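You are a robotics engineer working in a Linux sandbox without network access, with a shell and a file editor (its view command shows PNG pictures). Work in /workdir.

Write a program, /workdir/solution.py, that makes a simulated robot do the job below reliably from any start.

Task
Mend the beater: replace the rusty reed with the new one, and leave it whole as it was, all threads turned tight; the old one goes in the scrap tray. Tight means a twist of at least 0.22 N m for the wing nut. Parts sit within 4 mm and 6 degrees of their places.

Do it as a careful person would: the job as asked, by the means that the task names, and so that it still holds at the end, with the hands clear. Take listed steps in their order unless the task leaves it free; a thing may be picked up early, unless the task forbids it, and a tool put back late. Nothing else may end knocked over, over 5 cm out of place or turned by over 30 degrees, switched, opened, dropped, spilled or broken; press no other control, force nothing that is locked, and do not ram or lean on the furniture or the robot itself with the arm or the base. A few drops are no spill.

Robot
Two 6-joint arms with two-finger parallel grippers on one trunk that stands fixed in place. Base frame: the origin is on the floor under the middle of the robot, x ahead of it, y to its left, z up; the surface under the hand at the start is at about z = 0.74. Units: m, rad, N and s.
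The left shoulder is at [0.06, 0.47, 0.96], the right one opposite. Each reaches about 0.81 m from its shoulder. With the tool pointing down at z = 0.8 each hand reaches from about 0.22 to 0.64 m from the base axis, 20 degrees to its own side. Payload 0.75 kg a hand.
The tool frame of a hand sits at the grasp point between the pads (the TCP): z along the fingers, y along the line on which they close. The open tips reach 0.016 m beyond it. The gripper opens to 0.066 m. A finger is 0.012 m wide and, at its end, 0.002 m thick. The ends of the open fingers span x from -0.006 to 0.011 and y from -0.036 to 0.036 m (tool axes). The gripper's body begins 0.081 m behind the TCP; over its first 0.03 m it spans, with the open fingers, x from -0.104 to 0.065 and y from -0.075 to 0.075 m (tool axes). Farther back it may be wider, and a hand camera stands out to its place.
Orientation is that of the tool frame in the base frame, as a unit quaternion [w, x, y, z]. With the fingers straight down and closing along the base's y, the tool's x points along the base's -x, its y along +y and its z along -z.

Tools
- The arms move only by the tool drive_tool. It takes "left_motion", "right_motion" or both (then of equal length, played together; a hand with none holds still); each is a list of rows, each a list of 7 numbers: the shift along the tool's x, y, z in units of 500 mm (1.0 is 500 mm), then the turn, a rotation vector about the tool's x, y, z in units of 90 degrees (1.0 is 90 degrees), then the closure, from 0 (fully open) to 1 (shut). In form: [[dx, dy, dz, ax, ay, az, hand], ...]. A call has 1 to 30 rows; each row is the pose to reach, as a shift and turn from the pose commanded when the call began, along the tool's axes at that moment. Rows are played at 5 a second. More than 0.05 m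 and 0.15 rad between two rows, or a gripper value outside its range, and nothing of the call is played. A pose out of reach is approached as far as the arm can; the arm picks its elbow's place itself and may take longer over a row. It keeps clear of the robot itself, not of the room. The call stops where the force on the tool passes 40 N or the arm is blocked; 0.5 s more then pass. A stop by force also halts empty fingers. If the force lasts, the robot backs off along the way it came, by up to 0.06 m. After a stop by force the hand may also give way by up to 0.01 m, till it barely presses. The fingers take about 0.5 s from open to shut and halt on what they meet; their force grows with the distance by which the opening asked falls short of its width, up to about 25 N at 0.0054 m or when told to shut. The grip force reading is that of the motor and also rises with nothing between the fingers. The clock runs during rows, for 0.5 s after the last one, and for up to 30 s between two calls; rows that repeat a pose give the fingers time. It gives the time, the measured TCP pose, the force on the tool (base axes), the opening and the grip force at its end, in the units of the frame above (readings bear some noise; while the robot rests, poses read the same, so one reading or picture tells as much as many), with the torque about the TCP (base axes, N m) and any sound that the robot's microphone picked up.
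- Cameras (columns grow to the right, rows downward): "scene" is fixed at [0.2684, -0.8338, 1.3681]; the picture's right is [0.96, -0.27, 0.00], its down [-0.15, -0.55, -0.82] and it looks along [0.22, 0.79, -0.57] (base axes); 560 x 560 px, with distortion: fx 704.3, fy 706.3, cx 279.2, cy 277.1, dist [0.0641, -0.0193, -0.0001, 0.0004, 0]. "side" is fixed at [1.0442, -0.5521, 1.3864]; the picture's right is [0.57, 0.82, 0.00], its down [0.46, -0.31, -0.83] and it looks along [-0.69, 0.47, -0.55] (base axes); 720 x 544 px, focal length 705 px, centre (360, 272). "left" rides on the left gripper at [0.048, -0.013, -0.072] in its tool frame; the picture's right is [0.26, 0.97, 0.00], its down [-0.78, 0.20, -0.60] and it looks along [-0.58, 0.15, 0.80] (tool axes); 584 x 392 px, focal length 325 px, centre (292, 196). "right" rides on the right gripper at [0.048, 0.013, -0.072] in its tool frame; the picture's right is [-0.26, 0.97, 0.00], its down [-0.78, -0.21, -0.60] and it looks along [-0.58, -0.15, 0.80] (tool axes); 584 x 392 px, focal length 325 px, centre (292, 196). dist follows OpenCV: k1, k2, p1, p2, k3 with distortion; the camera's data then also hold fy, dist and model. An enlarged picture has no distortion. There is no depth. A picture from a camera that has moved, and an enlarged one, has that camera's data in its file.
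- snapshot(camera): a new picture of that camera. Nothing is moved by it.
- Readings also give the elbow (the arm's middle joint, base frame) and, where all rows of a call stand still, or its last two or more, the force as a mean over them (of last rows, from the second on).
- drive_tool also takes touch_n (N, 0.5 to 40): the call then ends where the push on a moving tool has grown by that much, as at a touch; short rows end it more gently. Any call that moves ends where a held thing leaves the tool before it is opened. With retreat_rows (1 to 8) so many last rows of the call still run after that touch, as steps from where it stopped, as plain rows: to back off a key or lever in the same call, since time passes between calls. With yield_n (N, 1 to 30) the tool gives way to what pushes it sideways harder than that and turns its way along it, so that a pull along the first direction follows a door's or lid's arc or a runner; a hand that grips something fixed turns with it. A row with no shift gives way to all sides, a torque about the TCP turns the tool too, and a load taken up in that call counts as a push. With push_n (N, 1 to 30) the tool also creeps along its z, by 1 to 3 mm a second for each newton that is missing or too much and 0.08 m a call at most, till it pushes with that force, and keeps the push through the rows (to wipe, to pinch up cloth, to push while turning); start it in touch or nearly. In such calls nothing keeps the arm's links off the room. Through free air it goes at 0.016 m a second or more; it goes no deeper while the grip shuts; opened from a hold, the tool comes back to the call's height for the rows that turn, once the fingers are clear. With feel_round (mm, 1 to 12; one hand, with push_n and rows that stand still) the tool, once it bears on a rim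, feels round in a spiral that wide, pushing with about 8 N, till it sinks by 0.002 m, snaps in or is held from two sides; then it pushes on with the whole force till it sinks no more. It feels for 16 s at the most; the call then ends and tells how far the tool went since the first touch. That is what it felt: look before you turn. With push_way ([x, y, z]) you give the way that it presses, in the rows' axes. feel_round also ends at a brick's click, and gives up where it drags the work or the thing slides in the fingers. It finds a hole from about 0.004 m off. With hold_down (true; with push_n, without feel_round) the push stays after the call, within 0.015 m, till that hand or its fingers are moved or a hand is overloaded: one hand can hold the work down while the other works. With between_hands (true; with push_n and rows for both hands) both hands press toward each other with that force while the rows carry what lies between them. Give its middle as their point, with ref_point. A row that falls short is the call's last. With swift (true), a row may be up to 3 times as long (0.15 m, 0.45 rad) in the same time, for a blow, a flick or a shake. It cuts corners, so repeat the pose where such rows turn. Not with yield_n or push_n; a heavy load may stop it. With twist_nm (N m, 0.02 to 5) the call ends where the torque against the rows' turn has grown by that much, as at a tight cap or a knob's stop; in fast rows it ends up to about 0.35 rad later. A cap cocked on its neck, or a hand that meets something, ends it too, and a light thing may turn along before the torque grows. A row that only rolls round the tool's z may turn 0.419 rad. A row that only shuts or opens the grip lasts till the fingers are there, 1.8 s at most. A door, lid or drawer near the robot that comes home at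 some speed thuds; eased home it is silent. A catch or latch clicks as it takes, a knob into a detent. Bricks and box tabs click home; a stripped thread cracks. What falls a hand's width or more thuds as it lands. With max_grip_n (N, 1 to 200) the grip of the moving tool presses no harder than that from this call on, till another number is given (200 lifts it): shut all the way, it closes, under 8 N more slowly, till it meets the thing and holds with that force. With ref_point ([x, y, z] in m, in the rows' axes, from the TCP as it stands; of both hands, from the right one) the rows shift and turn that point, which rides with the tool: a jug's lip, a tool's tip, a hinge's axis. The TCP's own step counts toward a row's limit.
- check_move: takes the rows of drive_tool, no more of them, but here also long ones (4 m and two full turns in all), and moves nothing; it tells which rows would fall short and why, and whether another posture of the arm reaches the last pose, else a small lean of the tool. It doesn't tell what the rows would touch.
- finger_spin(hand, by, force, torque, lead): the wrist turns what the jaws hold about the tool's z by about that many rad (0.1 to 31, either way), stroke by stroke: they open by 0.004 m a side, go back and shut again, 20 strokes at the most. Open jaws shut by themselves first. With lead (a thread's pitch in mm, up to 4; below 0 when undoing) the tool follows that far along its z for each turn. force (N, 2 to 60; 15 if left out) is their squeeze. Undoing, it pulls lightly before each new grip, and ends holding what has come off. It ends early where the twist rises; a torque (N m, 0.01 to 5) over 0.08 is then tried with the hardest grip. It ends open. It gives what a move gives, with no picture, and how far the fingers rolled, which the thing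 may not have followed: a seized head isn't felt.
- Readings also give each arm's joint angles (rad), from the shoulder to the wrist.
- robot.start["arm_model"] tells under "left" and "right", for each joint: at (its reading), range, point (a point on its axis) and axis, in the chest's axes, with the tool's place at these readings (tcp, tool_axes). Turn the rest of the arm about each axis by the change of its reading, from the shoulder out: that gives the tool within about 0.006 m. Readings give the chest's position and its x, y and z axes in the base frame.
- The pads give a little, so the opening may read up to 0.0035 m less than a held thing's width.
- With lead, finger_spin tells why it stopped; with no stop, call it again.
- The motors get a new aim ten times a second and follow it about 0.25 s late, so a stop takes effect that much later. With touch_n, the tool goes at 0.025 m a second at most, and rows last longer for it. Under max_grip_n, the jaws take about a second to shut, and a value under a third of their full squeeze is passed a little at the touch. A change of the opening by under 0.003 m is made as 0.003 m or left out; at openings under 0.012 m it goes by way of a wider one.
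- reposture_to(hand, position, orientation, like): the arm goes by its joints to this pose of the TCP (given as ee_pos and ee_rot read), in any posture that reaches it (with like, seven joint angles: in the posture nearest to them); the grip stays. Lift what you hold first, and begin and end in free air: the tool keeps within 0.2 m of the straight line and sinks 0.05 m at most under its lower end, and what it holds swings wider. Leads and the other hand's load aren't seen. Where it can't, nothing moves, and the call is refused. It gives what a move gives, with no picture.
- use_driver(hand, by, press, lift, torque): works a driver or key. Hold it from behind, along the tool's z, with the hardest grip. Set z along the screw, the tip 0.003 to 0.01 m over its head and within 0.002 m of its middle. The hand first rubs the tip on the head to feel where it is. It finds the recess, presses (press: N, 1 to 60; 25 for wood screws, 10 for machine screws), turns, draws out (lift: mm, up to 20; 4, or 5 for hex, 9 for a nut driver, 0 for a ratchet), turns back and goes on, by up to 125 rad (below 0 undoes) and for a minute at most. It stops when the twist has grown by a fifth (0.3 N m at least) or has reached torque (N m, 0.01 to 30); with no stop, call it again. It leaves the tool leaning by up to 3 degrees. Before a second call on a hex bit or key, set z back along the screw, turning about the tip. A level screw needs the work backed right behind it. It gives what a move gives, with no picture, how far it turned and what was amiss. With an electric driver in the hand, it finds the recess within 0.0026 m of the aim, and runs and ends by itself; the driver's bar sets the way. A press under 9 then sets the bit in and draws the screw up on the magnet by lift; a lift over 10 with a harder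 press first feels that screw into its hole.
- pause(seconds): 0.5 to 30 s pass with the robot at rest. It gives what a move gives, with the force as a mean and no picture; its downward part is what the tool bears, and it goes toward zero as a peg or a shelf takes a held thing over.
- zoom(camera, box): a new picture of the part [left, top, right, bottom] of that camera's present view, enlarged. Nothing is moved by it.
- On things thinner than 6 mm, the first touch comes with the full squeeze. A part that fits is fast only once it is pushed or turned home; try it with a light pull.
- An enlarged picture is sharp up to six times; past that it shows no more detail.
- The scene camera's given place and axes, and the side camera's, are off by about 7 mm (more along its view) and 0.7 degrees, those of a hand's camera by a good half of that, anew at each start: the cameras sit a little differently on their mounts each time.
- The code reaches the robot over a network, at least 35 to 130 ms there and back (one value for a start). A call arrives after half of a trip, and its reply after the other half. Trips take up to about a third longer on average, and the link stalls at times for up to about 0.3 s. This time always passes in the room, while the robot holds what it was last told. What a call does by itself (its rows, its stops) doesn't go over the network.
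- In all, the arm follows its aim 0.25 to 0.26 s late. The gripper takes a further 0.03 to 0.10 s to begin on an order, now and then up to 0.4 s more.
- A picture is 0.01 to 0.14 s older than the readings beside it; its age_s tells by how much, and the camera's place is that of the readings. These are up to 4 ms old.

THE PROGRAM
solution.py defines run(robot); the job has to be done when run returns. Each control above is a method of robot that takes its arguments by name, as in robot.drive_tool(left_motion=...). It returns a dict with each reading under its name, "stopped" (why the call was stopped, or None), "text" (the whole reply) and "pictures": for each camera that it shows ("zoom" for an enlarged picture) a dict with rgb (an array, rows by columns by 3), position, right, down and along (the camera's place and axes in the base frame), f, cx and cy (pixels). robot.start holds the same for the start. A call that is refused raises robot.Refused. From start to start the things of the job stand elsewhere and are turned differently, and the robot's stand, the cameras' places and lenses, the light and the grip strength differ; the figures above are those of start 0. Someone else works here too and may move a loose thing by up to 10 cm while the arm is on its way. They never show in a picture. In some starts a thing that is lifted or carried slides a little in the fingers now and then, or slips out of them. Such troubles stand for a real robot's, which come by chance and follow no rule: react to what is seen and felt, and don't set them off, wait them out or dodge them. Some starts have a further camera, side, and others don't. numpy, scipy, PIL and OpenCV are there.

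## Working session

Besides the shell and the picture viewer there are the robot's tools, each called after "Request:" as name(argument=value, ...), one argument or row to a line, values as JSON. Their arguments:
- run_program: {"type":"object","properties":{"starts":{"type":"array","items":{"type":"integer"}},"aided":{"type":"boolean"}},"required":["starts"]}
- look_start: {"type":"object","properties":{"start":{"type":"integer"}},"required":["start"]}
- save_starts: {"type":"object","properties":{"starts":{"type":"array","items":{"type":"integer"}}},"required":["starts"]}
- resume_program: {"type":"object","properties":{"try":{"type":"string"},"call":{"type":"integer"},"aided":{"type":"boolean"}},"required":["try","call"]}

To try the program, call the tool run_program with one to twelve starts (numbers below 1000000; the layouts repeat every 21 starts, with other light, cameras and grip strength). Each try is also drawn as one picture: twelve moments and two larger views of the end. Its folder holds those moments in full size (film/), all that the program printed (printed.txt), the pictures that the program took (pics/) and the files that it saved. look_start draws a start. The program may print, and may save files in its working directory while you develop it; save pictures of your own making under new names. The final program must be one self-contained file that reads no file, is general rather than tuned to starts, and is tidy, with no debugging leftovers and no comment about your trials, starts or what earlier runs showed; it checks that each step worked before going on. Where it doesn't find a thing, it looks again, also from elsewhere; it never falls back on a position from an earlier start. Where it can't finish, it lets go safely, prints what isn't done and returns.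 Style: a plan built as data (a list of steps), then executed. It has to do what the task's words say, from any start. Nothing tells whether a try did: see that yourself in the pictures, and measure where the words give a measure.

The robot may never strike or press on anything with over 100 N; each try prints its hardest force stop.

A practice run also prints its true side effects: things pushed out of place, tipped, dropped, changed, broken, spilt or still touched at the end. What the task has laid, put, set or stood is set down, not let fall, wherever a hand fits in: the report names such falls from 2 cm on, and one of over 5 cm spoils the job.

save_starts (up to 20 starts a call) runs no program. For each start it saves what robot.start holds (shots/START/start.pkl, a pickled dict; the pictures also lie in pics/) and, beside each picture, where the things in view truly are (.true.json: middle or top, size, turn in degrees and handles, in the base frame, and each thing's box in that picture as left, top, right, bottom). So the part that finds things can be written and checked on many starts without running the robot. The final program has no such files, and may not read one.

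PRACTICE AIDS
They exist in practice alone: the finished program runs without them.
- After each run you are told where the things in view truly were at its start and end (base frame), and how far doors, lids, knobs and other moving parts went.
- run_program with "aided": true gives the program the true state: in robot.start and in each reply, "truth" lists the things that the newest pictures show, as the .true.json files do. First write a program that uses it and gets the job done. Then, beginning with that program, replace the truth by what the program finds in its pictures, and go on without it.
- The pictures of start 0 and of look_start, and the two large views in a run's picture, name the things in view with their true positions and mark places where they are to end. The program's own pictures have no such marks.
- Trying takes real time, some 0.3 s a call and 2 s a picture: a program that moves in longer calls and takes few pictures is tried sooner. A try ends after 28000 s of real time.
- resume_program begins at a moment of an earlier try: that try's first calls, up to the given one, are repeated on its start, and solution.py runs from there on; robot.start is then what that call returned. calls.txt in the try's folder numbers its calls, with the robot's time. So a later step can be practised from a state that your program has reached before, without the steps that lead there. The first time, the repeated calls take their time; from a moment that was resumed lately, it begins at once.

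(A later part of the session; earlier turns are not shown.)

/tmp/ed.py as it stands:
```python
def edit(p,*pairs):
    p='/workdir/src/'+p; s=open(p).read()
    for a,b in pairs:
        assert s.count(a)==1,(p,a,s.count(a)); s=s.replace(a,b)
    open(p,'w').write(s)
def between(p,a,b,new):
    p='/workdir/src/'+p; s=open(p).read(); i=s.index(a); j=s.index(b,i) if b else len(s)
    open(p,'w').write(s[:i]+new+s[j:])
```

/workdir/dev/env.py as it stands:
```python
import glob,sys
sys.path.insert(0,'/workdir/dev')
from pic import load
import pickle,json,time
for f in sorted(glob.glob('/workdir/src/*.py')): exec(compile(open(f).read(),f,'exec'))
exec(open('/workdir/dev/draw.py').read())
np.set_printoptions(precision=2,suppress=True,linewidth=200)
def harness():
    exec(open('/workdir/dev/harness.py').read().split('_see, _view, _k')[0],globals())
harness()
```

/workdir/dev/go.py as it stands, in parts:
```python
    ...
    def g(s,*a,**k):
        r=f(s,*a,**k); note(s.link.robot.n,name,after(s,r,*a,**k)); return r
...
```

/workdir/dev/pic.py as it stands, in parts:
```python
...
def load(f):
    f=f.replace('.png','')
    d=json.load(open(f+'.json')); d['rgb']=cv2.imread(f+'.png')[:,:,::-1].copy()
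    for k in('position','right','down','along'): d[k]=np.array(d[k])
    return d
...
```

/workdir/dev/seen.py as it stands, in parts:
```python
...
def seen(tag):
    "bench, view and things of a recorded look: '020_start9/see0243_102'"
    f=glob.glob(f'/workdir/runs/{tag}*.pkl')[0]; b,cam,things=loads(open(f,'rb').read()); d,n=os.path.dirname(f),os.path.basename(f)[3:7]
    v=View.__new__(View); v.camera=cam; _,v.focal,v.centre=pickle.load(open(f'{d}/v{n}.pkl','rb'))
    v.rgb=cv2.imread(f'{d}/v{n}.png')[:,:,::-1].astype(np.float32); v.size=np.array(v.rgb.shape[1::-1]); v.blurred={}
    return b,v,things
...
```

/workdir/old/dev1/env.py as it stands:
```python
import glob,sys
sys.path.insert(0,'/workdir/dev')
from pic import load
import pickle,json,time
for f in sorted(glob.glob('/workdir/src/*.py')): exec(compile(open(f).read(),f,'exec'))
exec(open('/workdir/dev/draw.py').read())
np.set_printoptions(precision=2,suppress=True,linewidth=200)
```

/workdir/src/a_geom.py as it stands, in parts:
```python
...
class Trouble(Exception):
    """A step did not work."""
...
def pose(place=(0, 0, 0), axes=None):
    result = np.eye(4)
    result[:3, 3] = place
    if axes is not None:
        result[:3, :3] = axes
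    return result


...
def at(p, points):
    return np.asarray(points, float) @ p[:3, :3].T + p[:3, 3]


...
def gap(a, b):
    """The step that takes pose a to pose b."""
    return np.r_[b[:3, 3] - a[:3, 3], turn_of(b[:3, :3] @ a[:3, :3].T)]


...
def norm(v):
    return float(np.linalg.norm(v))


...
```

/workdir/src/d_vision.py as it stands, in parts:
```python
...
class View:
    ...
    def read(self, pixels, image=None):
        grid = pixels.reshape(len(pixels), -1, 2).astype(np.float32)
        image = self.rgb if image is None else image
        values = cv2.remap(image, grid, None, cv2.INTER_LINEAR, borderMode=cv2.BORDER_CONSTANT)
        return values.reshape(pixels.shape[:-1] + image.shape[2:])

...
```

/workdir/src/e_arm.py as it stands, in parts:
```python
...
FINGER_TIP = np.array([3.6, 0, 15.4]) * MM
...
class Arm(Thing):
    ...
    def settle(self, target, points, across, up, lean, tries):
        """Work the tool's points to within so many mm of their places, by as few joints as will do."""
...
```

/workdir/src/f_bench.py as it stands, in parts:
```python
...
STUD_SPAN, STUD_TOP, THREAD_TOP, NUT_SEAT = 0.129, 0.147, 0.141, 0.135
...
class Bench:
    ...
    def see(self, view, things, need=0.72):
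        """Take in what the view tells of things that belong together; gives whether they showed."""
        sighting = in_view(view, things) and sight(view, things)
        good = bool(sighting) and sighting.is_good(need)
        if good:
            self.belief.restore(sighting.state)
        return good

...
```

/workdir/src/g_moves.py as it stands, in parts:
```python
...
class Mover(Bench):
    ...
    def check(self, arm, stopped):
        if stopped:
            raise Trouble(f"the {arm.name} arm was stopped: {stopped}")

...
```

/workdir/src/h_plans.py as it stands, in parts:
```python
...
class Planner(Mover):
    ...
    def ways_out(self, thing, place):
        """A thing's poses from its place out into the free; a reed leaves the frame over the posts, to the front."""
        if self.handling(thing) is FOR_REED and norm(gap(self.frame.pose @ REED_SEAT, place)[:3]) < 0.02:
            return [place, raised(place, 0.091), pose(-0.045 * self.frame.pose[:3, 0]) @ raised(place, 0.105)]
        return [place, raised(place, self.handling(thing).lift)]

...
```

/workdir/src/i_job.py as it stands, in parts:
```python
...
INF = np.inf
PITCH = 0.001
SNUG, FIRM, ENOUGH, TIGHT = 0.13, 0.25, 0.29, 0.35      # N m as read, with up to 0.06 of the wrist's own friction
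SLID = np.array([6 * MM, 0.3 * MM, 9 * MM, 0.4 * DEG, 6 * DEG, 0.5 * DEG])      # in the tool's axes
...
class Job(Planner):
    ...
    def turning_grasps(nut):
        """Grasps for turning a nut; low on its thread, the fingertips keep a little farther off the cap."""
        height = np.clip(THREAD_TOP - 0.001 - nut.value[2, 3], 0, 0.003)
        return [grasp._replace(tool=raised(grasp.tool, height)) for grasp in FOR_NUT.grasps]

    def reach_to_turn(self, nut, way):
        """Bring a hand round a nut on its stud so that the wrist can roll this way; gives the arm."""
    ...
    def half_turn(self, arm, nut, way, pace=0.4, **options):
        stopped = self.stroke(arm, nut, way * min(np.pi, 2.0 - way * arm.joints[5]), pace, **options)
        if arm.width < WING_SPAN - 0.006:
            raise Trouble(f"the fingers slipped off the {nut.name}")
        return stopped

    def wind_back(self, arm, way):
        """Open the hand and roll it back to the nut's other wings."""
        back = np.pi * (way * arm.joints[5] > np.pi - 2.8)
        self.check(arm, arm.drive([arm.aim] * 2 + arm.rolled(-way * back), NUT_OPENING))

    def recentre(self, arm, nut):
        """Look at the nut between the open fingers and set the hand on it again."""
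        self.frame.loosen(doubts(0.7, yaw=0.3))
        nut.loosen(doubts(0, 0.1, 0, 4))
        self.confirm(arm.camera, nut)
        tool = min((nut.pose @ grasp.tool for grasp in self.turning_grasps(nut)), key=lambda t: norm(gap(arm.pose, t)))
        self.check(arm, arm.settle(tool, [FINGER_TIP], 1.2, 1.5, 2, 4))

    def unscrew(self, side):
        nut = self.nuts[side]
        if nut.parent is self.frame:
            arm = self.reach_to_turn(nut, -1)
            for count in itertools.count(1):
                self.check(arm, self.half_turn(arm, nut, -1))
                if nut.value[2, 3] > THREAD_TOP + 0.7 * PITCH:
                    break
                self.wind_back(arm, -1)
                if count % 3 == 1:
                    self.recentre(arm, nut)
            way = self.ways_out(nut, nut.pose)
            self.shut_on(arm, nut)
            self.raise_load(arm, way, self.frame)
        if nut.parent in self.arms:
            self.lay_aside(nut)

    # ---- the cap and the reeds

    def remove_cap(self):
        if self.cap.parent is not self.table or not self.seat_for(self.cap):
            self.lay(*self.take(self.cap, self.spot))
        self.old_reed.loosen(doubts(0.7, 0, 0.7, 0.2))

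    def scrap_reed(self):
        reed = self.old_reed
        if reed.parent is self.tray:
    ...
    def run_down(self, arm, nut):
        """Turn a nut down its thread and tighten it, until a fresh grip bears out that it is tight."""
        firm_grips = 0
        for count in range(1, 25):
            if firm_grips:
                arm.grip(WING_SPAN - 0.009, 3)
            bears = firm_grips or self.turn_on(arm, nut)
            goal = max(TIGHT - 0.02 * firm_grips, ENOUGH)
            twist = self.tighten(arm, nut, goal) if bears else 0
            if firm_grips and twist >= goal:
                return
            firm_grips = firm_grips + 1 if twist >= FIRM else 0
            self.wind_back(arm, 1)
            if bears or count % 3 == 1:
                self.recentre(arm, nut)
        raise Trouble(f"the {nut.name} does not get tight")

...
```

```bash
cd /workdir; export OMP_NUM_THREADS=1 OPENBLAS_NUM_THREADS=1; cat > /tmp/t7.py <<'E'
exec(open('/workdir/dev/seen.py').read())
import re
np.set_printoptions(precision=1,suppress=True,linewidth=220)
R=[]
for d in sys.argv[1:]:
    t=open(d+'/trace.txt').read(); L={n:(name,k,r) for n,name,k,r in pickle.load(open(d+'/log.pkl','rb'))}; sees=sorted(glob.glob(d+'/see*.pkl'))
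    S={int(m[1]):m for m in re.finditer(r'(\d+) stroke z([\d.]+) j(\S+) T(\S+) w(\S+) ?(STOP)?',t)}
    for f in sees:
        n=int(os.path.basename(f)[3:7])
        if n-2 not in S or 'nut' not in open(d+'/sees.txt').read().split(os.path.basename(f)[:-4])[1][:20]: continue
        b,v,th=seen(d[5:]+'/'+os.path.basename(f)[:-4]); b.see(v,th); nut=th[0]; arm=v.camera.parent
        tool = min((nut.pose @ g.tool for g in b.turning_grasps(nut)), key=lambda t: norm(gap(arm.pose, t)))
        def miss(): e=gap(arm.pose,tool); return np.r_[arm.pose[:3,:3].T@(at(tool,Z*.002)-at(arm.pose,Z*.002))*1e3,e[5]*57.3]
        m0=miss(); nx=min([k for k in S if k>n],default=None)
        if nx is None or nx>n+6: continue
        arm.read(L[nx-1][2]) if nx-1>n else None; m1=miss(); out=[]
        k=nx
        while k in S and k+1 in L and k+1 not in S and 'left_ee_pos' in L[k+1][2]:
            arm.read(L[k+1][2]); out.append(f'w{float(S[k][5])*1e3:.0f}{miss()[:3]}'); k+=2
        R.append((m0,m1,nx-1-n))
        if np.abs(m0[:3]).max()>3.5 or np.abs(m1[:3]).max()>2.2: print(d[-3:],n,arm.name[0],m0,nx-1-n,m1,*out)
A=np.array([r[0] for r in R]); B=np.array([r[1] for r in R]); print(len(R),'before rms',np.sqrt((A**2).mean(0)),'mean',A.mean(0),'after',np.sqrt((B**2).mean(0)),np.bincount([r[2] for r in R]))
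E
(python /tmp/t7.py runs/030_start30[1-6] > /tmp/a.txt & python /tmp/t7.py runs/030_start30[7-9] runs/030_start31? > /tmp/b.txt; wait); cat /tmp/a.txt /tmp/b.txt
```

```text
301 89 r [-3.9  0.7  1.6 -3.1] 4 [-0.2  0.1  0.7  0.1] w39[0.3 1.3 1.5] w39[-0.   1.4  2. ] w39[0.6 1.6 2.4]
301 111 r [-8.   2.   2.4 -4.6] 3 [-0.2  0.2 -0.3  0.2] w39[-0.4  0.8 -0. ]
301 512 r [-1.  -0.5  3.8  2.5] 1 [-0.3 -0.1  0.4  0.4]
302 67 r [-1.4 -0.9 -3.8 -0.9] 4 [-0.6 -1.1 -0.1 -0.2] w39[-0.6 -1.7  1.6] w39[-1.8 -2.6  2.8] w38[-0.6 -3.1  4.9]
302 78 r [-6.6 -0.1  3.9 -4.8] 3 [ 0.2  1.  -1.   0.3] w39[-0.5 -0.1 -1.3] w39[-0.2  0.2 -1.5] w37[-0.5  0.4 -3.2]
302 88 r [-0.2 -0.4 -3.6 -3. ] 4 [-0.2 -0.4  0.3  0.4] w39[ 1.2  0.2 -0.3] w39[ 0.3 -0.2 -0. ] w39[-0.5  0.1 -0.2]
302 167 l [-0.1 -1.5  3.7 -2.6] 1 [-0.9 -0.1  0.4 -0.4] w39[-0.6  1.6 -0.4] w38[-0.7 -1.  -0.9]
303 96 r [-0.2  0.2 -3.5 -2.4] 1 [-0.4  0.7  1.  -0.4] w39[ 0.1 -0.4  2.6]
304 70 r [-0.7 -0.6  3.9 -0.3] 2 [-0.4  0.6  0.  -0.2] w39[-1.1  0.7  1.6] w39[-0.2  0.3  2.5] w39[-0.3 -0.2  3. ]
304 90 r [ 0.1 -1.1  4.1 -3.7] 2 [-0.5  0.9  0.8  0. ] w39[-0.1 -0.4  1.8] w39[-0.4 -0.7  2.7] w39[-0.7 -1.3  3.6]
304 99 r [-0.9 -1.5  3.4 -2.1] 4 [-0.   0.   4.6  0. ] w39[ 0.7 -0.9  5.5] w39[ 0.9 -1.2  6.1] w39[ 1.1 -1.5  6.9]
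304 110 r [ 0.6 -0.8  5.5 -3.1] 4 [-0.1  0.3  1.4 -0.1] w39[-0.  -0.2  2.9]
304 387 r [-0.8 -0.8 -3.9  0.9] 3 [ 0.7 -0.2  0.3  0.4] w39[-0.1 -0.4  2.1] w39[-0.4 -0.2  2.5] w39[-1.3 -0.3  3.1]
304 484 l [-2.9  0.4 -5.   1.2] 4 [ 0.1  1.1  1.8 -0. ] w39[ 0.4  0.7 -0.5] w37[-0.1  0.  -2.7] w37[-0.3  0.2 -2.8]
305 377 r [-0.7 -0.7 -3.5  0.8] 4 [ 0.1  0.1  0.8 -0.1] w39[ 0.4 -1.1  0.7] w39[ 0.2 -2.1  0.8] w39[-0.1 -2.3  1. ]
305 421 r [-1.2 -0.1  5.5  2.1] 3 [ 0.3 -1.1  0.7  0.3]
306 95 r [-0.1 -0.1  3.7 -2.4] 4 [ 0.4  0.8 -0.6  0. ] w39[1.1 1.3 0.8] w39[0.9 1.9 1.4] w39[-0.   2.3  2. ]
306 117 r [ 2.4 -2.1  4.3 -1.5] 3 [-0.3  0.   0.6  0.1] w39[ 0.9 -0.   0.9]
306 401 r [ 1.1 -0.3  3.6  1.9] 4 [ 0.9 -1.3 -1.2 -0.2]
306 415 r [ 0.3 -0.8  1.6 -0.8] 4 [-0.7 -1.1 -2.4  0.1] w39[-0.7 -0.5  0.7]
306 527 l [-0.2 -0.1  4.8  2. ] 5 [ 1.2  0.1  1.5 -0.4]
112 before rms [1.4 0.8 2.5 2.3] mean [-0.5 -0.   0.9 -0.2] after [0.6 0.7 0.9 0.3] [ 3 31 34 13 28  3]
307 66 r [-0.2 -0.6 -4.3 -1.1] 1 [-0.1  0.  -1.3 -0. ] w39[-1.7  0.8  0. ] w39[-1.   0.6  0.6] w39[-0.9  1.   1.5]
308 116 l [ 0.2  1.4 -5.  -1.4] 2 [-0.4  0.7  0.4  0. ] w39[0.6 1.4 2. ] w39[0.  1.8 2.8] w39[0.  0.5 5.3]
308 125 l [-0.8 -0.6  3.8 -2.2] 2 [ 0.3  1.1 -0.7  0.1] w39[-1.1  1.8 -0. ] w39[0.2 1.6 0.3] w39[0.2 1.7 1.2]
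309 103 r [-4.1  0.5  0.  -6.6] 4 [-0.3  0.4  0.5 -0. ] w39[1.4 2.4 2.4] w39[ 1.4 -2.1  3.6]
309 138 l [-0.3  0.3 -4.6 -1.4] 1 [-0.7 -0.1 -1.2 -0.1] w39[ 0.   0.4 -0.4] w39[-0.9  0.3  0.3] w39[0.1 0.3 0.8]
309 345 r [-1.6 -0.9 -4.3  1.2] 2 [ 0.2 -0.1  0.5 -0.3] w39[-0.1 -1.1  1. ] w39[ 0.6 -1.2  1.6] w39[ 0.5 -1.6  2.3]
310 62 r [ 0.6 -0.  -4.1 -0.4] 1 [-0.4  1.   0.5  0.1] w39[-0.5  0.9  1.3] w39[-0.6  1.8  1.8] w39[-0.4  1.9  2.4]
310 123 l [-1.8  0.8 -4.  -1.2] 3 [ 0.3  0.6 -0.1 -0.3] w39[-0.  -0.4  0.4] w39[ 0.4 -0.6  1.3] w39[-0.3 -0.5  2.4]
310 415 r [ 1.3 -0.6 -5.   1.6] 3 [ 0.3 -0.4  1.3 -0. ]
311 411 r [ 0.6 -0.1 -5.2  3. ] 3 [ 0.7 -0.1  0.4 -0.1]
311 502 l [-5.3 -0.3  1.7  4.9] 4 [-1.   1.  -0.5  0. ] w37[-0.8 -0.  -0.5] w37[-0.1  0.3  0.4] w31[-28.4   6.8   1.1]
311 527 l [-1.1 -0.1 -4.6  0.7] 3 [ 0.1  0.6  0.4 -0.3] w39[0.4 0.7 3.6] w39[1.3 1.5 6.2] w39[0.4 1.5 6.2]
311 537 l [-1.4  0.4  6.9  2.4] 4 [-0.7 -0.7 -1.1  0. ] w39[-0.2 -1.1 -1.3] w39[-0.8 -2.6 -0.7] w39[-0.7 -2.1  0.8]
312 64 r [-1.5 -0.7 -4.3 -0.7] 3 [-0.2 -0.3  0.3 -0.1] w39[-0.1 -0.9  1.7] w39[1.1 0.6 2.5] w39[ 0.8 -0.3  3.1]
312 155 l [-1.  -0.2 -4.8 -2.9] 1 [-1.1  0.6 -0.7 -0.4] w38[-0.9  1.7  0.6] w39[-2.1 -1.5  1.7]
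312 415 r [1.1 0.3 3.8 0.2] 2 [-0.7  0.  -0.2 -0. ] w39[-0.6 -0.6  1.1] w39[-0.2 -0.5  2.1]
312 429 r [-1.2  0.7  3.9  0.7] 5 [ 1.1  0.7  2.4 -0. ]
312 531 l [-0.2 -0.2  4.5  1.9] 5 [-0.7 -1.4 -0.2 -0.4]
123 before rms [1.1 0.6 2.3 2.6] mean [-0.4  0.   0.5 -0.2] after [0.6 0.6 0.7 0.4] [ 5 40 35 13 25  5]
```

```bash
cd /workdir; export OMP_NUM_THREADS=1 OPENBLAS_NUM_THREADS=1; python - <<'E'
exec(open('/tmp/ed.py').read())
edit('i_job.py',('''            arm = self.reach_to_turn(nut, -1)
            for count in itertools.count(1):
                self.check(arm, self.half_turn(arm, nut, -1))
                if nut.value[2, 3] > THREAD_TOP + 0.7 * PITCH:
                    break
                self.wind_back(arm, -1)
                if count % 3 == 1:
                    self.recentre(arm, nut)
            way = self.ways_out(nut, nut.pose)
''','''            arm = self.reach_to_turn(nut, -1)
            self.run_up(arm, nut)
            way = self.ways_out(nut, nut.pose)
'''),('''    # ---- the cap and the reeds
''','''    def run_up(self, arm, nut):
        """Turn a nut until it has left its thread."""
        for _ in range(MOST_STROKES):
            self.check(arm, self.half_turn(arm, nut, -1))
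            if nut.value[2, 3] > THREAD_TOP + 0.7 * PITCH:
                return
            self.wind_back(arm, -1)
            if nut.value[2, 3] < THREAD_TOP:
                self.recentre(arm, nut)
        raise Trouble(f"the {nut.name} does not come up")

    # ---- the cap and the reeds
'''),('''        for count in range(1, 25):
''','''        for _ in range(MOST_STROKES):
'''),('''            if bears or count % 3 == 1:
                self.recentre(arm, nut)
''','''            self.recentre(arm, nut)
'''),('PITCH = 0.001\n','PITCH, MOST_STROKES = 0.001, 25\n'),
('arm.settle(tool, [FINGER_TIP], 1.2, 1.5, 2, 4)','arm.settle(tool, [FINGER_TIP], 1.4, 1.7, 2.5, 4)'))
E
awk '/^\[4\]/{on=1} /^\[6\]/{on=0} on&&!/see_load/' runs/030_start304/trace.txt | cut -c1-130 | head -50; grep -E "see0(0[6-9]|1[01])" runs/030_start304/sees.txt | grep nut| cut -c1-170; awk '/^\[10\]/{on=1} /^\[11\]/{on=0} on' runs/030_start310/trace.txt | cut -c1-150 | head -12; grep -E "see02(7|8|9)" runs/030_start310/sees.txt | cut -c1-170
```

```text
[4] take off the right nut call 56 t 174
68 stroke z135.46 j-1.99 T0.02 w0.0389 
73 stroke z135.96 j-1.98 T-0.11 w0.0389 
75 stroke z136.46 j-1.98 T-0.01 w0.0389 
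77 stroke z136.95 j-1.98 T-0.11 w0.0389 
84 stroke z137.48 j-1.93 T-0.09 w0.0389 
86 stroke z137.98 j-1.94 T0.03 w0.0389 
88 stroke z138.47 j-1.93 T-0.07 w0.0389 
93 stroke z138.93 j-1.88 T-0.01 w0.0389 
95 stroke z139.43 j-1.87 T-0.04 w0.0389 
97 stroke z139.93 j-1.87 T-0.10 w0.0389 
104 stroke z140.44 j-1.86 T-0.08 w0.0389 
106 stroke z140.94 j-1.86 T-0.08 w0.0389 
108 stroke z141.43 j-1.87 T-0.03 w0.0389 
115 stroke z141.92 j-1.83 T-0.00 w0.0389 
116 shut_on right right nut w0.0389
[5] take off the left nut call 125 t 338
136 stroke z135.19 j-1.99 T-0.06 w0.0389 
142 stroke z135.68 j-1.98 T-0.08 w0.0389 
144 stroke z136.18 j-1.98 T-0.05 w0.0389 
146 stroke z136.68 j-1.98 T-0.04 w0.0389 
150 stroke z137.14 j-2.00 T-0.04 w0.0389 
152 stroke z137.64 j-1.98 T-0.01 w0.0389 
154 stroke z138.14 j-1.98 T-0.10 w0.0389 
161 stroke z138.61 j-1.97 T-0.08 w0.0389 
163 stroke z139.11 j-1.96 T-0.03 w0.0389 
165 stroke z139.60 j-1.97 T-0.02 w0.037 
171 stroke z140.08 j-1.96 T-0.04 w0.0375 
173 stroke z140.57 j-1.96 T-0.03 w0.0366 
175 stroke z141.07 j-1.97 T0.00 w0.0368 
180 stroke z141.55 j-1.96 T-0.01 w0.038 
182 stroke z142.05 j-1.97 T0.01 w0.0389 
183 shut_on left left nut w0.0389
see0060_029 right right nut ok=True n=54 share=0.92 surprise=0.1 moved=[-0.04  0.13 -0.06 -0.   -0.    0.07] prior=[1.01 1.01 0.36 0.08 0.11 0.33] 0.5s
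see0062_031 right right nut ok=True n=63 share=0.92 surprise=0.2 moved=[-0.19 -0.02 -0.08 -0.   -0.    0.03] prior=[1.01 1.   0.26 0.07 0.1  0.22] 0.5s
see0070_033 right right nut ok=True n=63 share=0.95 surprise=0.0 moved=[-0.18  0.01 -0.02 -0.   -0.01  0.27] prior=[1.01 1.01 0.33 0.08 0.11 4.01] 0.5s
see0079_035 right right nut ok=True n=73 share=0.90 surprise=0.7 moved=[-0.26  0.04  0.25 -0.01 -0.04  1.36] prior=[1.01 1.01 0.34 0.08 0.11 4.01] 0.7s
see0090_037 right right nut ok=True n=76 share=0.87 surprise=0.3 moved=[ 0.1   0.31 -0.15 -0.01 -0.    0.27] prior=[1.01 1.02 0.37 0.09 0.12 4.01] 0.7s
see0099_039 right right nut ok=True n=75 share=0.86 surprise=0.3 moved=[-0.22 -0.04  0.12 -0.01 -0.02  1.51] prior=[1.01 1.02 0.38 0.09 0.11 4.02] 0.8s
see0110_041 right right nut ok=True n=77 share=0.92 surprise=0.1 moved=[-0.2   0.06 -0.03 -0.01 -0.02  0.15] prior=[1.01 1.02 0.39 0.09 0.11 4.02] 0.5s
see0118_042 right right nut ok=True n=69 share=1.00 surprise=1.6 moved=[-0.55  0.81 -0.45  1.1   0.64  0.09] prior=[1.15 1.27 0.91 1.66 1.66 1.68] 0.5s
[10] put the cap back call 266 t 716
276 shut_on right cap w0.0335
278 see_load True w0.0335 [   4.6    -0.28   19.83  117.34 -118.1   -18.24]
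279 STOP drive_tool stopped in row 3 (right hand): the held thing left the tool; the commanded pose is now the 
279 TROUBLE ('the right arm was stopped: stopped in row 3 (right hand): the held thing left the tool; the commanded pose is now the measured one',) ca
300 shut_on right cap w0.0335
302 see_load True w0.0335 [   4.68   -0.28   18.18  117.13 -117.23  -19.62]
305 see_load True w0.0335 [   4.38   -0.26   18.17  117.13 -117.15  -19.89]
306 see_load True w0.0335 [   4.3    -0.3    18.28  117.08 -117.24  -19.69]
309 see_load True w0.0335 [   4.31   -0.33   18.5   117.04 -117.33  -19.71]
310 see_load True w0.0335 [   4.35   -0.38   18.44  117.02 -117.35  -19.62]
313 see_load True w0.0335 [   4.35   -0.37   18.46  117.09 -117.35  -19.79]
see0270_118 right cap ok=True n=111 share=1.00 surprise=1.5 moved=[-0.48 -1.78 -0.28 -0.08  0.03 -0.03] prior=[1.1  1.55 0.76 0.15 0.16 0.19] 0.6s
see0272_119 right cap ok=True n=143 share=1.00 surprise=0.1 moved=[ 0.1  -0.08  0.02 -0.02 -0.01 -0.01] prior=[0.59 1.03 0.63 0.13 0.14 0.13] 0.1s
see0274_120 right cap ok=True n=150 share=0.99 surprise=0.4 moved=[-0.16 -0.25  0.15 -0.01 -0.   -0.  ] prior=[0.41 0.94 0.47 0.11 0.14 0.11] 0.1s
see0278_121 right cap ok=True n=117 share=0.99 surprise=1.0 moved=[ 0.25 -0.31  0.69 -0.07  0.02  0.29] prior=[0.68 1.17 0.83 1.66 0.72 0.72] 0.5s
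see0286_122 right beater ok=True n=46 share=0.90 surprise=2.6 moved=[ 1.12  1.01  0.9   0.07 -0.16  0.09] prior=[0.95 1.23 0.78 0.17 0.15 0.15] 0.7s
see0288_123 right beater ok=True n=126 share=0.98 surprise=3.4 moved=[0.15 1.22 0.37 0.11 0.07 0.01] prior=[1.06 1.09 0.76 0.15 0.15 0.14] 0.1s
see0288_124 right cap ok=True n=118 share=0.99 surprise=2.6 moved=[ 0.74 -0.35 -0.15  0.05  0.01  0.07] prior=[0.5  0.55 0.49 0.27 0.28 0.29] 0.0s
see0290_125 right cap ok=True n=115 share=0.99 surprise=1.6 moved=[ 0.64  0.7   0.43  0.15 -0.18 -0.08] prior=[0.87 0.86 0.8  0.19 0.29 0.15] 0.1s
see0292_126 right cap ok=True n=141 share=1.00 surprise=0.5 moved=[-0.09  0.27  0.31  0.03  0.03 -0.03] prior=[0.56 0.63 0.63 0.16 0.27 0.12] 0.1s
see0294_127 right cap ok=True n=152 share=0.95 surprise=0.1 moved=[ 0.03 -0.1   0.09 -0.04  0.01  0.  ] prior=[0.38 0.54 0.48 0.14 0.24 0.1 ] 0.1s
```

```bash
cd /workdir; ls; ls runs | tail -15; awk 'length>120' src/*.py; wc -l src/*.py; ls /tmp/ed.py; diff -r old/v30 src | head -400
```

```text
build.py
dev
mont.py
old
pics
runs
shots
solution.py
src
start0
summ.py
029_start222
029_start225
029_start228
030_start301
030_start302
030_start303
030_start304
030_start305
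030_start306
030_start307
030_start308
030_start309
030_start310
030_start311
030_start312
   100 src/a_geom.py
   109 src/b_shapes.py
    91 src/c_belief.py
   293 src/d_vision.py
   284 src/e_arm.py
   215 src/f_bench.py
   189 src/g_moves.py
   269 src/h_plans.py
   613 src/i_job.py
    46 src/z_run.py
  2209 total
/tmp/ed.py
diff -r old/v30/g_moves.py src/g_moves.py
170a171
>         window = np.r_[region, region + Z * 0.03] if reach < 0.2 else None
172c173
<         yield self.view(self.scene, region + Z * 0.05 if reach < 0.2 else None)
---
>         yield self.view(self.scene, window)
176c177
<                 yield self.view(arm.camera)
---
>                 yield self.view(arm.camera, window)
diff -r old/v30/h_plans.py src/h_plans.py
41a42,45
> BY_THE_HUB = pinches(21, 18, 14.6, 30, headings=(90, -90, 65, -65, 115, -115))
> ASLANT = [Grasp(hand(Z * 0.015, heading, lean * DEG) @ pose(np.array([-2.5, 0, -5.5]) * MM),
>                 0.3 * (lean / 45) ** 2, WING_SPAN, NUT_OPENING)
>           for heading in (0, np.pi) for lean in range(-42, 43, 6) if lean]
43c47
<                    pinches(21, 18, 14.6, 30, headings=(90, -90, 65, -65, 115, -115)), 0.03, [box(20, 46, (3, 40))])
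---
>                    BY_THE_HUB + ASLANT, 0.03, [box(20, 46, (3, 40))])
64c68
<     def choose(self, thing, stations, gone=(), near=(), grasps=None):
---
>     def choose(self, thing, stations, gone=(), near=(), grasps=None, arms=None):
70c74
<         for arm in [thing.parent] if held else self.arms:
---
>         for arm in [thing.parent] if held else arms or self.arms:
120c124,125
<         found = []
---
>         seat, proper, found = raised(self.frame.pose @ self.seat(thing), 0.03), self.handling(thing).grasps, []
>         fitters = [arm for arm in self.arms if any(arm.ease(seat @ grasp.tool) > 0 for grasp in proper)]
125c130
<                 again = self.choose(thing, stations, gone, grasps=self.handling(thing).grasps)
---
>                 again = self.choose(thing, stations, gone, grasps=proper, arms=fitters)
diff -r old/v30/i_job.py src/i_job.py
6c6
< PITCH = 0.001
---
> PITCH, MOST_STROKES = 0.001, 25
133c133,137
<         self.reach_for(arm, thing, grasp)
---
>         if thing.shape is NUT:                        # while the hand is set, its tips are not to catch on the mat
>             self.reach_for(arm, thing, grasp._replace(tool=raised(grasp.tool, 0.002)))
>             self.check(arm, arm.line(raised(arm.pose, gap(arm.pose, thing.pose @ grasp.tool)[2]), free=False))
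>         else:
>             self.reach_for(arm, thing, grasp)
229a234
>                     self.astray += [part] * (part.parent is self.table)       # it may have been mistaken
318c323
<         self.check(arm, arm.settle(tool, [FINGER_TIP], 1.2, 1.5, 2, 4))
---
>         self.check(arm, arm.settle(tool, [FINGER_TIP], 1.4, 1.7, 2.5, 4))
324,330c329
<             for count in itertools.count(1):
<                 self.check(arm, self.half_turn(arm, nut, -1))
<                 if nut.value[2, 3] > THREAD_TOP + 0.7 * PITCH:
<                     break
<                 self.wind_back(arm, -1)
<                 if count % 3 == 1:
<                     self.recentre(arm, nut)
---
>             self.run_up(arm, nut)
336a336,346
>     def run_up(self, arm, nut):
>         """Turn a nut until it has left its thread."""
>         for _ in range(MOST_STROKES):
>             self.check(arm, self.half_turn(arm, nut, -1))
>             if nut.value[2, 3] > THREAD_TOP + 0.7 * PITCH:
>                 return
>             self.wind_back(arm, -1)
>             if nut.value[2, 3] < THREAD_TOP:
>                 self.recentre(arm, nut)
>         raise Trouble(f"the {nut.name} does not come up")
> 
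512c522
<         for count in range(1, 25):
---
>         for _ in range(MOST_STROKES):
522,523c532
<             if bears or count % 3 == 1:
<                 self.recentre(arm, nut)
---
>             self.recentre(arm, nut)
diff -r old/v30/z_run.py src/z_run.py
20c20
< TRIES = 5
---
> TRIES = 7
```

```bash
cd /workdir; cat src/i_job.py | sed -n 1,330p
```

```text
# ---------------------------------------------------------------- the job

INF = np.inf
PITCH, MOST_STROKES = 0.001, 25
SNUG, FIRM, ENOUGH, TIGHT = 0.13, 0.25, 0.29, 0.35      # N m as read, with up to 0.06 of the wrist's own friction
SLID = np.array([6 * MM, 0.3 * MM, 9 * MM, 0.4 * DEG, 6 * DEG, 0.5 * DEG])      # in the tool's axes
TIPPED = np.array([4 * MM, 0.7 * MM, 6 * MM, 2 * DEG, 10 * DEG, 3 * DEG])


class Job(Planner):
    """The steps. Each can be begun again after trouble, and goes on from what is then known."""

    def __init__(self, robot):
        super().__init__(robot)
        self.home, self.astray, self.origins, self.troubles = None, [], {}, 0

    # ---- looking

    def survey(self):
        for arm in self.arms:
            arm.synchronise()
        self.find(self.frame, flat(0.46, 0, TABLE_HEIGHT, 0), 0.4, self.calibrate)

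    def calibrate(self, frame):
        """Learn from views of the beater how each arm and camera truly stand; gives whether it showed to both."""
        self.keep_out = [(NEIGHBOURS, pose(frame.pose[:3, 3]))]
        for arm in self.arms:
            shown = 0
            self.rest(self.other(arm))
            for heading, slope, distance in ((-80, 35, 0.36), (-20, 40, 0.36), (-150, 25, 0.32), (90, 12, 0.32)):
                points = corners([frame, self.cap])[np.r_[:32, -8:0]]
                if self.go_to_look(arm, points, heading * DEG * arm.sign, slope * DEG, distance):
                    view = self.view(arm.camera)
                    self.see(view, arm.fingers)
                    if self.see_again(view, frame, MOVED, need=0.86):
                        self.mat.add(view)
                        shown += 1
            self.rest(arm)
            if shown < 2:
                self.keep_out = []
                return False
        view = self.view(self.scene)
        if self.see(view, self.group(frame)):
            self.mat.add(view)
        return True

    def locate(self, thing, aside):
        """Find a thing that stands beside the beater."""
        if not thing.found:
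            self.find(thing, self.frame.pose @ flat(0, aside, 0, 90 * DEG), 0.3)

    def see_from_aside(self, arm, thing):
        """Have a hand look at a thing that the other's camera does not show; None if it cannot."""
        if not self.go_to_look(arm, corners(self.group(thing)), -50 * DEG * arm.sign, 40 * DEG, 0.3):
            return None
        view = self.view(arm.camera)
        shown = self.see_again(view, thing, MOVED) if in_view(view, self.group(thing)) else None
        self.rest(arm)
        return shown

    def confirm(self, camera, thing, points=None):
        """Look at a thing that stands; it is trouble if it, or what bears it, has gone or been moved."""
        base = self.base_of(thing)
        was, view = base.pose, self.view(camera, points)
        shown = self.see_again(view, base, MOVED, need=0.6 if base.shape is NUT else 0.72)
        if thing.shape is NUT and base is self.frame and in_view(view, [thing]):
            base.loosen(doubts(1))                    # a nut tells best where its stud is
            if self.see_again(view, thing, doubts(0, 1.5, 0, 30)):
                shown = True
            elif shown and points is None:
                self.miss(thing)
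        elif thing not in self.group(base):
            self.see(view, [thing])
        if not shown:
            hidden = not in_view(view, self.group(base))
            shown = self.see_from_aside(self.other(camera.parent), base)
            if not (hidden if shown is None else shown):
                self.miss(base)
        if norm(gap(was, base.pose) * (1, 1, 1, 0.1, 0.1, 0.1)) > 0.012:
            raise Trouble(f"the {base.name} has been moved")

    def miss(self, thing):
        self.astray.append(thing)
        raise Trouble(f"the {thing.name} is not where it was")

    def see_load(self, arm, view):
        """See how the load lies in the hand; the fingers' opening changes where it slides between them."""
        doubt = TIPPED if arm.load.shape is NUT else SLID
        if abs(arm.width - arm.held_width) > 0.0007:
            arm.load.loosen(0.6 * doubt, FINGER_TIP)
            arm.held_width = arm.width
        return self.see_again(view, arm.load, doubt, FINGER_TIP)

    def is_askew(self, part):
        """Whether a part is held the wrong way up; or a nut by its hub, tipped or ridden up between the fingers."""
        if part.parent not in self.arms:
            return False
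        if part.shape is not NUT:
            return not is_from_top(part.parent.grasp)
        return tilt_of(DOWN @ part.value) > 8 * DEG or part.value[2, 3] < 0.012 or part.parent.grasp.width < WING_SPAN

    # ---- taking and leaving

    def reach_for(self, arm, thing, grasp):
        """Bring the open hand round a thing, looking on the way."""
        self.rest(self.other(arm))
        self.travel(arm, arm.backed(thing.pose @ grasp.tool, 0.08))
        arm.grasp, arm.opening = grasp, grasp.opening
        self.confirm(arm.camera, thing)
        self.check(arm, arm.line(arm.backed(thing.pose @ grasp.tool, 0.024), speed=0.07))
        self.confirm(arm.camera, thing)
        self.check(arm, arm.line(thing.pose @ grasp.tool, speed=0.03))
        self.confirm(arm.camera, thing)
        self.check(arm, arm.settle(thing.pose @ grasp.tool, [FINGER_TIP], 1.3, 1.6, 1.5, 5))

    def shut_on(self, arm, thing):
        """Grip a thing and take it over."""
        width = arm.grasp.width
        arm.grip(max(width - 0.012, 0), 4)
        if not -0.007 < arm.width - width < 0.002:
            raise Trouble(f"the {arm.name} hand did not get hold of the {thing.name}")
        if thing.parent not in self.arms:
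            self.origins[thing] = thing.parent, thing.value
        thing.hang_on(arm)
        thing.loosen(np.r_[0.3 * MM, 1 * MM, 0.3 * MM, 0.7 * DEG, 0.7 * DEG, 0.7 * DEG], FINGER_TIP)
        arm.load, arm.held_width = thing, arm.width

    def lift_out(self, arm, thing, grasp):
        """Take a thing out of its seat or off the mat, and see how it lies in the hand."""
        base = self.base_of(thing)
        if thing.shape is NUT:                        # while the hand is set, its tips are not to catch on the mat
            self.reach_for(arm, thing, grasp._replace(tool=raised(grasp.tool, 0.002)))
            self.check(arm, arm.line(raised(arm.pose, gap(arm.pose, thing.pose @ grasp.tool)[2]), free=False))
        else:
            self.reach_for(arm, thing, grasp)
        way = [thing.pose] + self.ways_out(thing, levelled(thing.pose, 2 * STUD_SPAN))
        self.shut_on(arm, thing)
        self.raise_load(arm, way, base)

    def raise_load(self, arm, way, base):
        thing = arm.load
        self.check(arm, arm.line(*[place @ inv(way[0]) @ arm.pose for place in way[1:]], speed=0.03))
        thing.loosen(doubts(0.7, 0.7, 1.5, 1.5), FINGER_TIP)
        if thing.shape is not NUT:                    # the fingers hold a flat thing square, midway between them
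            normal = max(np.r_[thing.value[:3, :3].T, -thing.value[:3, :3].T], key=lambda axis: axis[1])
            square = nudged(thing.value, np.r_[0, 0, 0, np.cross(normal, Y)])
            square[1, 3] -= at(square, thing.shape[0].corners)[:, 1].mean()
            thing.pin(square, np.array([INF, 0.8 * MM, INF, 0.8 * DEG, INF, 0.8 * DEG]))
        view = self.view(arm.camera)
        self.see_load(arm, view)
        if base is not thing:
            base.loosen(doubts(1, yaw=0.4))
            if not self.see(view, self.group(base)) and thing.shape is NUT:
                self.confirm(arm.camera, base)

    def let_go(self, arm, parent):
        """Stop pressing and open the hand; the thing then stands level on the table or in the frame."""
        thing, arm.load = arm.load, None
        arm.drive([arm.joints - arm.offset] * 4, [arm.opening] + [arm.grasp.opening] * 3)
        del self.origins[thing]
        thing.hang_on(parent)
        thing.loosen(doubts(1.5, 10, 5, 1.5))
        height = self.seat(thing)[2, 3] if parent is self.frame else 0
        thing.pin(flat(*thing.value[:2, 3], height, yaw_of(thing.value)), doubts(INF, 0, 0, INF))

    def withdraw(self, arm):
        self.check(arm, arm.line(arm.backed(arm.pose, 0.025), arm.backed(arm.pose, 0.06), speed=0.06))

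    def lay(self, arm, place):
        """Set the load down on the mat."""
        thing = arm.load

        def tool(height):
            target = raised(place, height) @ inv(thing.value)
            return raised(target, max(place[2, 3] + height + 0.001 - at(target, FINGER_TIP)[2], 0))

        self.travel(arm, tool(0.03))
        self.see_load(arm, self.view(arm.camera))
        self.check(arm, arm.line(tool(0.006), speed=0.04))
        self.check(arm, arm.line(tool(-0.0015), speed=0.015, free=False))
        self.let_go(arm, self.table)
        self.withdraw(arm)
        self.confirm(arm.camera, thing)

    def lay_aside(self, part):
        choice = self.spot(part)
        if choice is None:
            raise Trouble(f"there is no free place for the {part.name}")
        self.lay(choice[1], choice[3])

    def hand_over(self, part):
        """Pass a part that is held the wrong way up to the other hand, which takes it from its top."""
        giver, taker = part.parent, self.other(part.parent)
        self.rest(taker)
        meeting = self.meeting(part, giver, giver.grasp._replace(tool=inv(part.value)))
        if meeting is None:
            raise Trouble(f"the hands cannot turn the {part.name} over")
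        self.travel(giver, meeting[0])
        self.see_load(giver, self.view(giver.camera))
        self.reach_for(taker, part, meeting[1])
        self.shut_on(taker, part)
        giver.load = None
        giver.grip(giver.grasp.opening, 3)
        self.check(giver, giver.line(giver.pose @ pose(-0.06 * Z), speed=0.05))
        self.rest(giver)
        self.see_load(taker, self.view(taker.camera))

    def rake(self, part):
        """Draw a part out from the beater's side, where no hand has the room to grasp it."""
        choice = self.raking(part)
        if choice is None:
            raise Trouble(f"no hand can get at the {part.name}")
        _, arm, grasp, shift = choice
        self.reach_for(arm, part, grasp)
        pressed = raised(arm.pose, -0.003)
        self.check(arm, arm.line(pressed, pose(shift) @ pressed, speed=0.02, free=False))
        self.withdraw(arm)
        self.find(part, flat(*(part.pose[:2, 3] + shift[:2]), TABLE_HEIGHT, yaw_of(part.pose)), 0.25, self.examine)

    def take(self, part, plan):
        """Get a part into a hand in such a way that a plan for it works; gives the arm and where the part goes."""
        for _ in range(8):
            choice = None if self.is_askew(part) else plan(part)
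            if part.parent not in self.arms:
                makeshifts = self.handling(part).makeshifts
                choice = choice or (makeshifts and self.choose(part, self.ways_out(part, part.pose), grasps=makeshifts))
                if choice:
                    self.lift_out(choice[1], part, choice[2])
                elif part is self.cap and part.parent is self.table:
                    self.rake(part)
                else:
                    self.astray += [part] * (part.parent is self.table)       # it may have been mistaken
                    break
            elif choice:
                return choice[1], choice[3]
            elif part is self.cap and self.is_askew(part):
                self.hand_over(part)
            elif part is self.new_reed:
                break
            else:
                self.lay_aside(part)
        raise Trouble(f"no arm can take the {part.name} where it has to go")

    # ---- the beater as a whole

    def slide(self, place):
        """Take the beater by its cap and slide it over the mat to a place; it is too heavy to be lifted."""
        choice = self.slide_choice(place, least=-0.01)
        if choice is None:
            raise Trouble("there is no free way for the beater")
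        _, arm, grasp, via = choice
        self.reach_for(arm, self.frame, grasp)
        self.home = self.frame.pose if self.home is None else self.home
        self.shut_on(arm, self.frame)
        tool, offset = inv(self.frame.value), arm.offset
        for stop in (via, via, place, place, place):      # a repeated move makes up for what the drag kept back
            arm.line(raised(stop @ tool, 0.0015), speed=0.03)
        arm.offset = offset
        arm.line(raised(arm.pose, gap(arm.pose, place @ tool)[2]), free=False)
        self.let_go(arm, self.table)
        self.frame.loosen(doubts(3, yaw=1.5))
        self.withdraw(arm)
        self.confirm(arm.camera, self.frame)
        if norm(gap(self.frame.pose, place) * (1, 1, 0, 0, 0, 0.15)) > 0.025:
            raise Trouble("the beater did not get to its place")

    def fetch_beater(self):
        self.mat.add_under(self.frame)
        place = self.work_place()
        if place is not None:
            self.slide(place)

    def return_beater(self):
        if self.home is not None:
            self.slide(self.home)

    # ---- the nuts

    @staticmethod
    def turning_grasps(nut):
        """Grasps for turning a nut; low on its thread, the fingertips keep a little farther off the cap."""
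        height = np.clip(THREAD_TOP - 0.001 - nut.value[2, 3], 0, 0.003)
        return [grasp._replace(tool=raised(grasp.tool, height)) for grasp in FOR_NUT.grasps]

    def reach_to_turn(self, nut, way):
        """Bring a hand round a nut on its stud so that the wrist can roll this way; gives the arm."""
        choice = self.choose(nut, self.ways_out(nut, raised(nut.pose, 0.004)))
        if choice is None:
            raise Trouble(f"no arm reaches the {nut.name}")
        arm = choice[1]
        grasp = min(self.turning_grasps(nut), key=lambda g: abs(way * arm.solve(nut.pose @ g.tool)[5] + 0.5))
        self.reach_for(arm, nut, grasp)
        return arm

    def stroke(self, arm, nut, angle, pace=0.4, wait=3, **options):
        """Grip the nut and turn it; gives why the robot stopped, if it did."""
        start = arm.joints[5]
        stopped = arm.drive([arm.aim] * wait + arm.rolled(angle, pace), WING_SPAN - 0.009, **options)
        angle = arm.joints[5] - start
        height = max(nut.value[2, 3] - angle / (2 * np.pi) * PITCH, NUT_SEAT - 0.3 * PITCH)
        nut.value = raised(nut.value, height - nut.value[2, 3]) @ turned(-Z * angle)
        return stopped

    def half_turn(self, arm, nut, way, pace=0.4, **options):
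        stopped = self.stroke(arm, nut, way * min(np.pi, 2.0 - way * arm.joints[5]), pace, **options)
        if arm.width < WING_SPAN - 0.006:
            raise Trouble(f"the fingers slipped off the {nut.name}")
        return stopped

    def wind_back(self, arm, way):
        """Open the hand and roll it back to the nut's other wings."""
        back = np.pi * (way * arm.joints[5] > np.pi - 2.8)
        self.check(arm, arm.drive([arm.aim] * 2 + arm.rolled(-way * back), NUT_OPENING))

    def recentre(self, arm, nut):
        """Look at the nut between the open fingers and set the hand on it again."""
        self.frame.loosen(doubts(0.7, yaw=0.3))
        nut.loosen(doubts(0, 0.1, 0, 4))
        self.confirm(arm.camera, nut)
        tool = min((nut.pose @ grasp.tool for grasp in self.turning_grasps(nut)), key=lambda t: norm(gap(arm.pose, t)))
        self.check(arm, arm.settle(tool, [FINGER_TIP], 1.4, 1.7, 2.5, 4))

    def unscrew(self, side):
        nut = self.nuts[side]
        if nut.parent is self.frame:
            arm = self.reach_to_turn(nut, -1)
            self.run_up(arm, nut)
            way = self.ways_out(nut, nut.pose)
```

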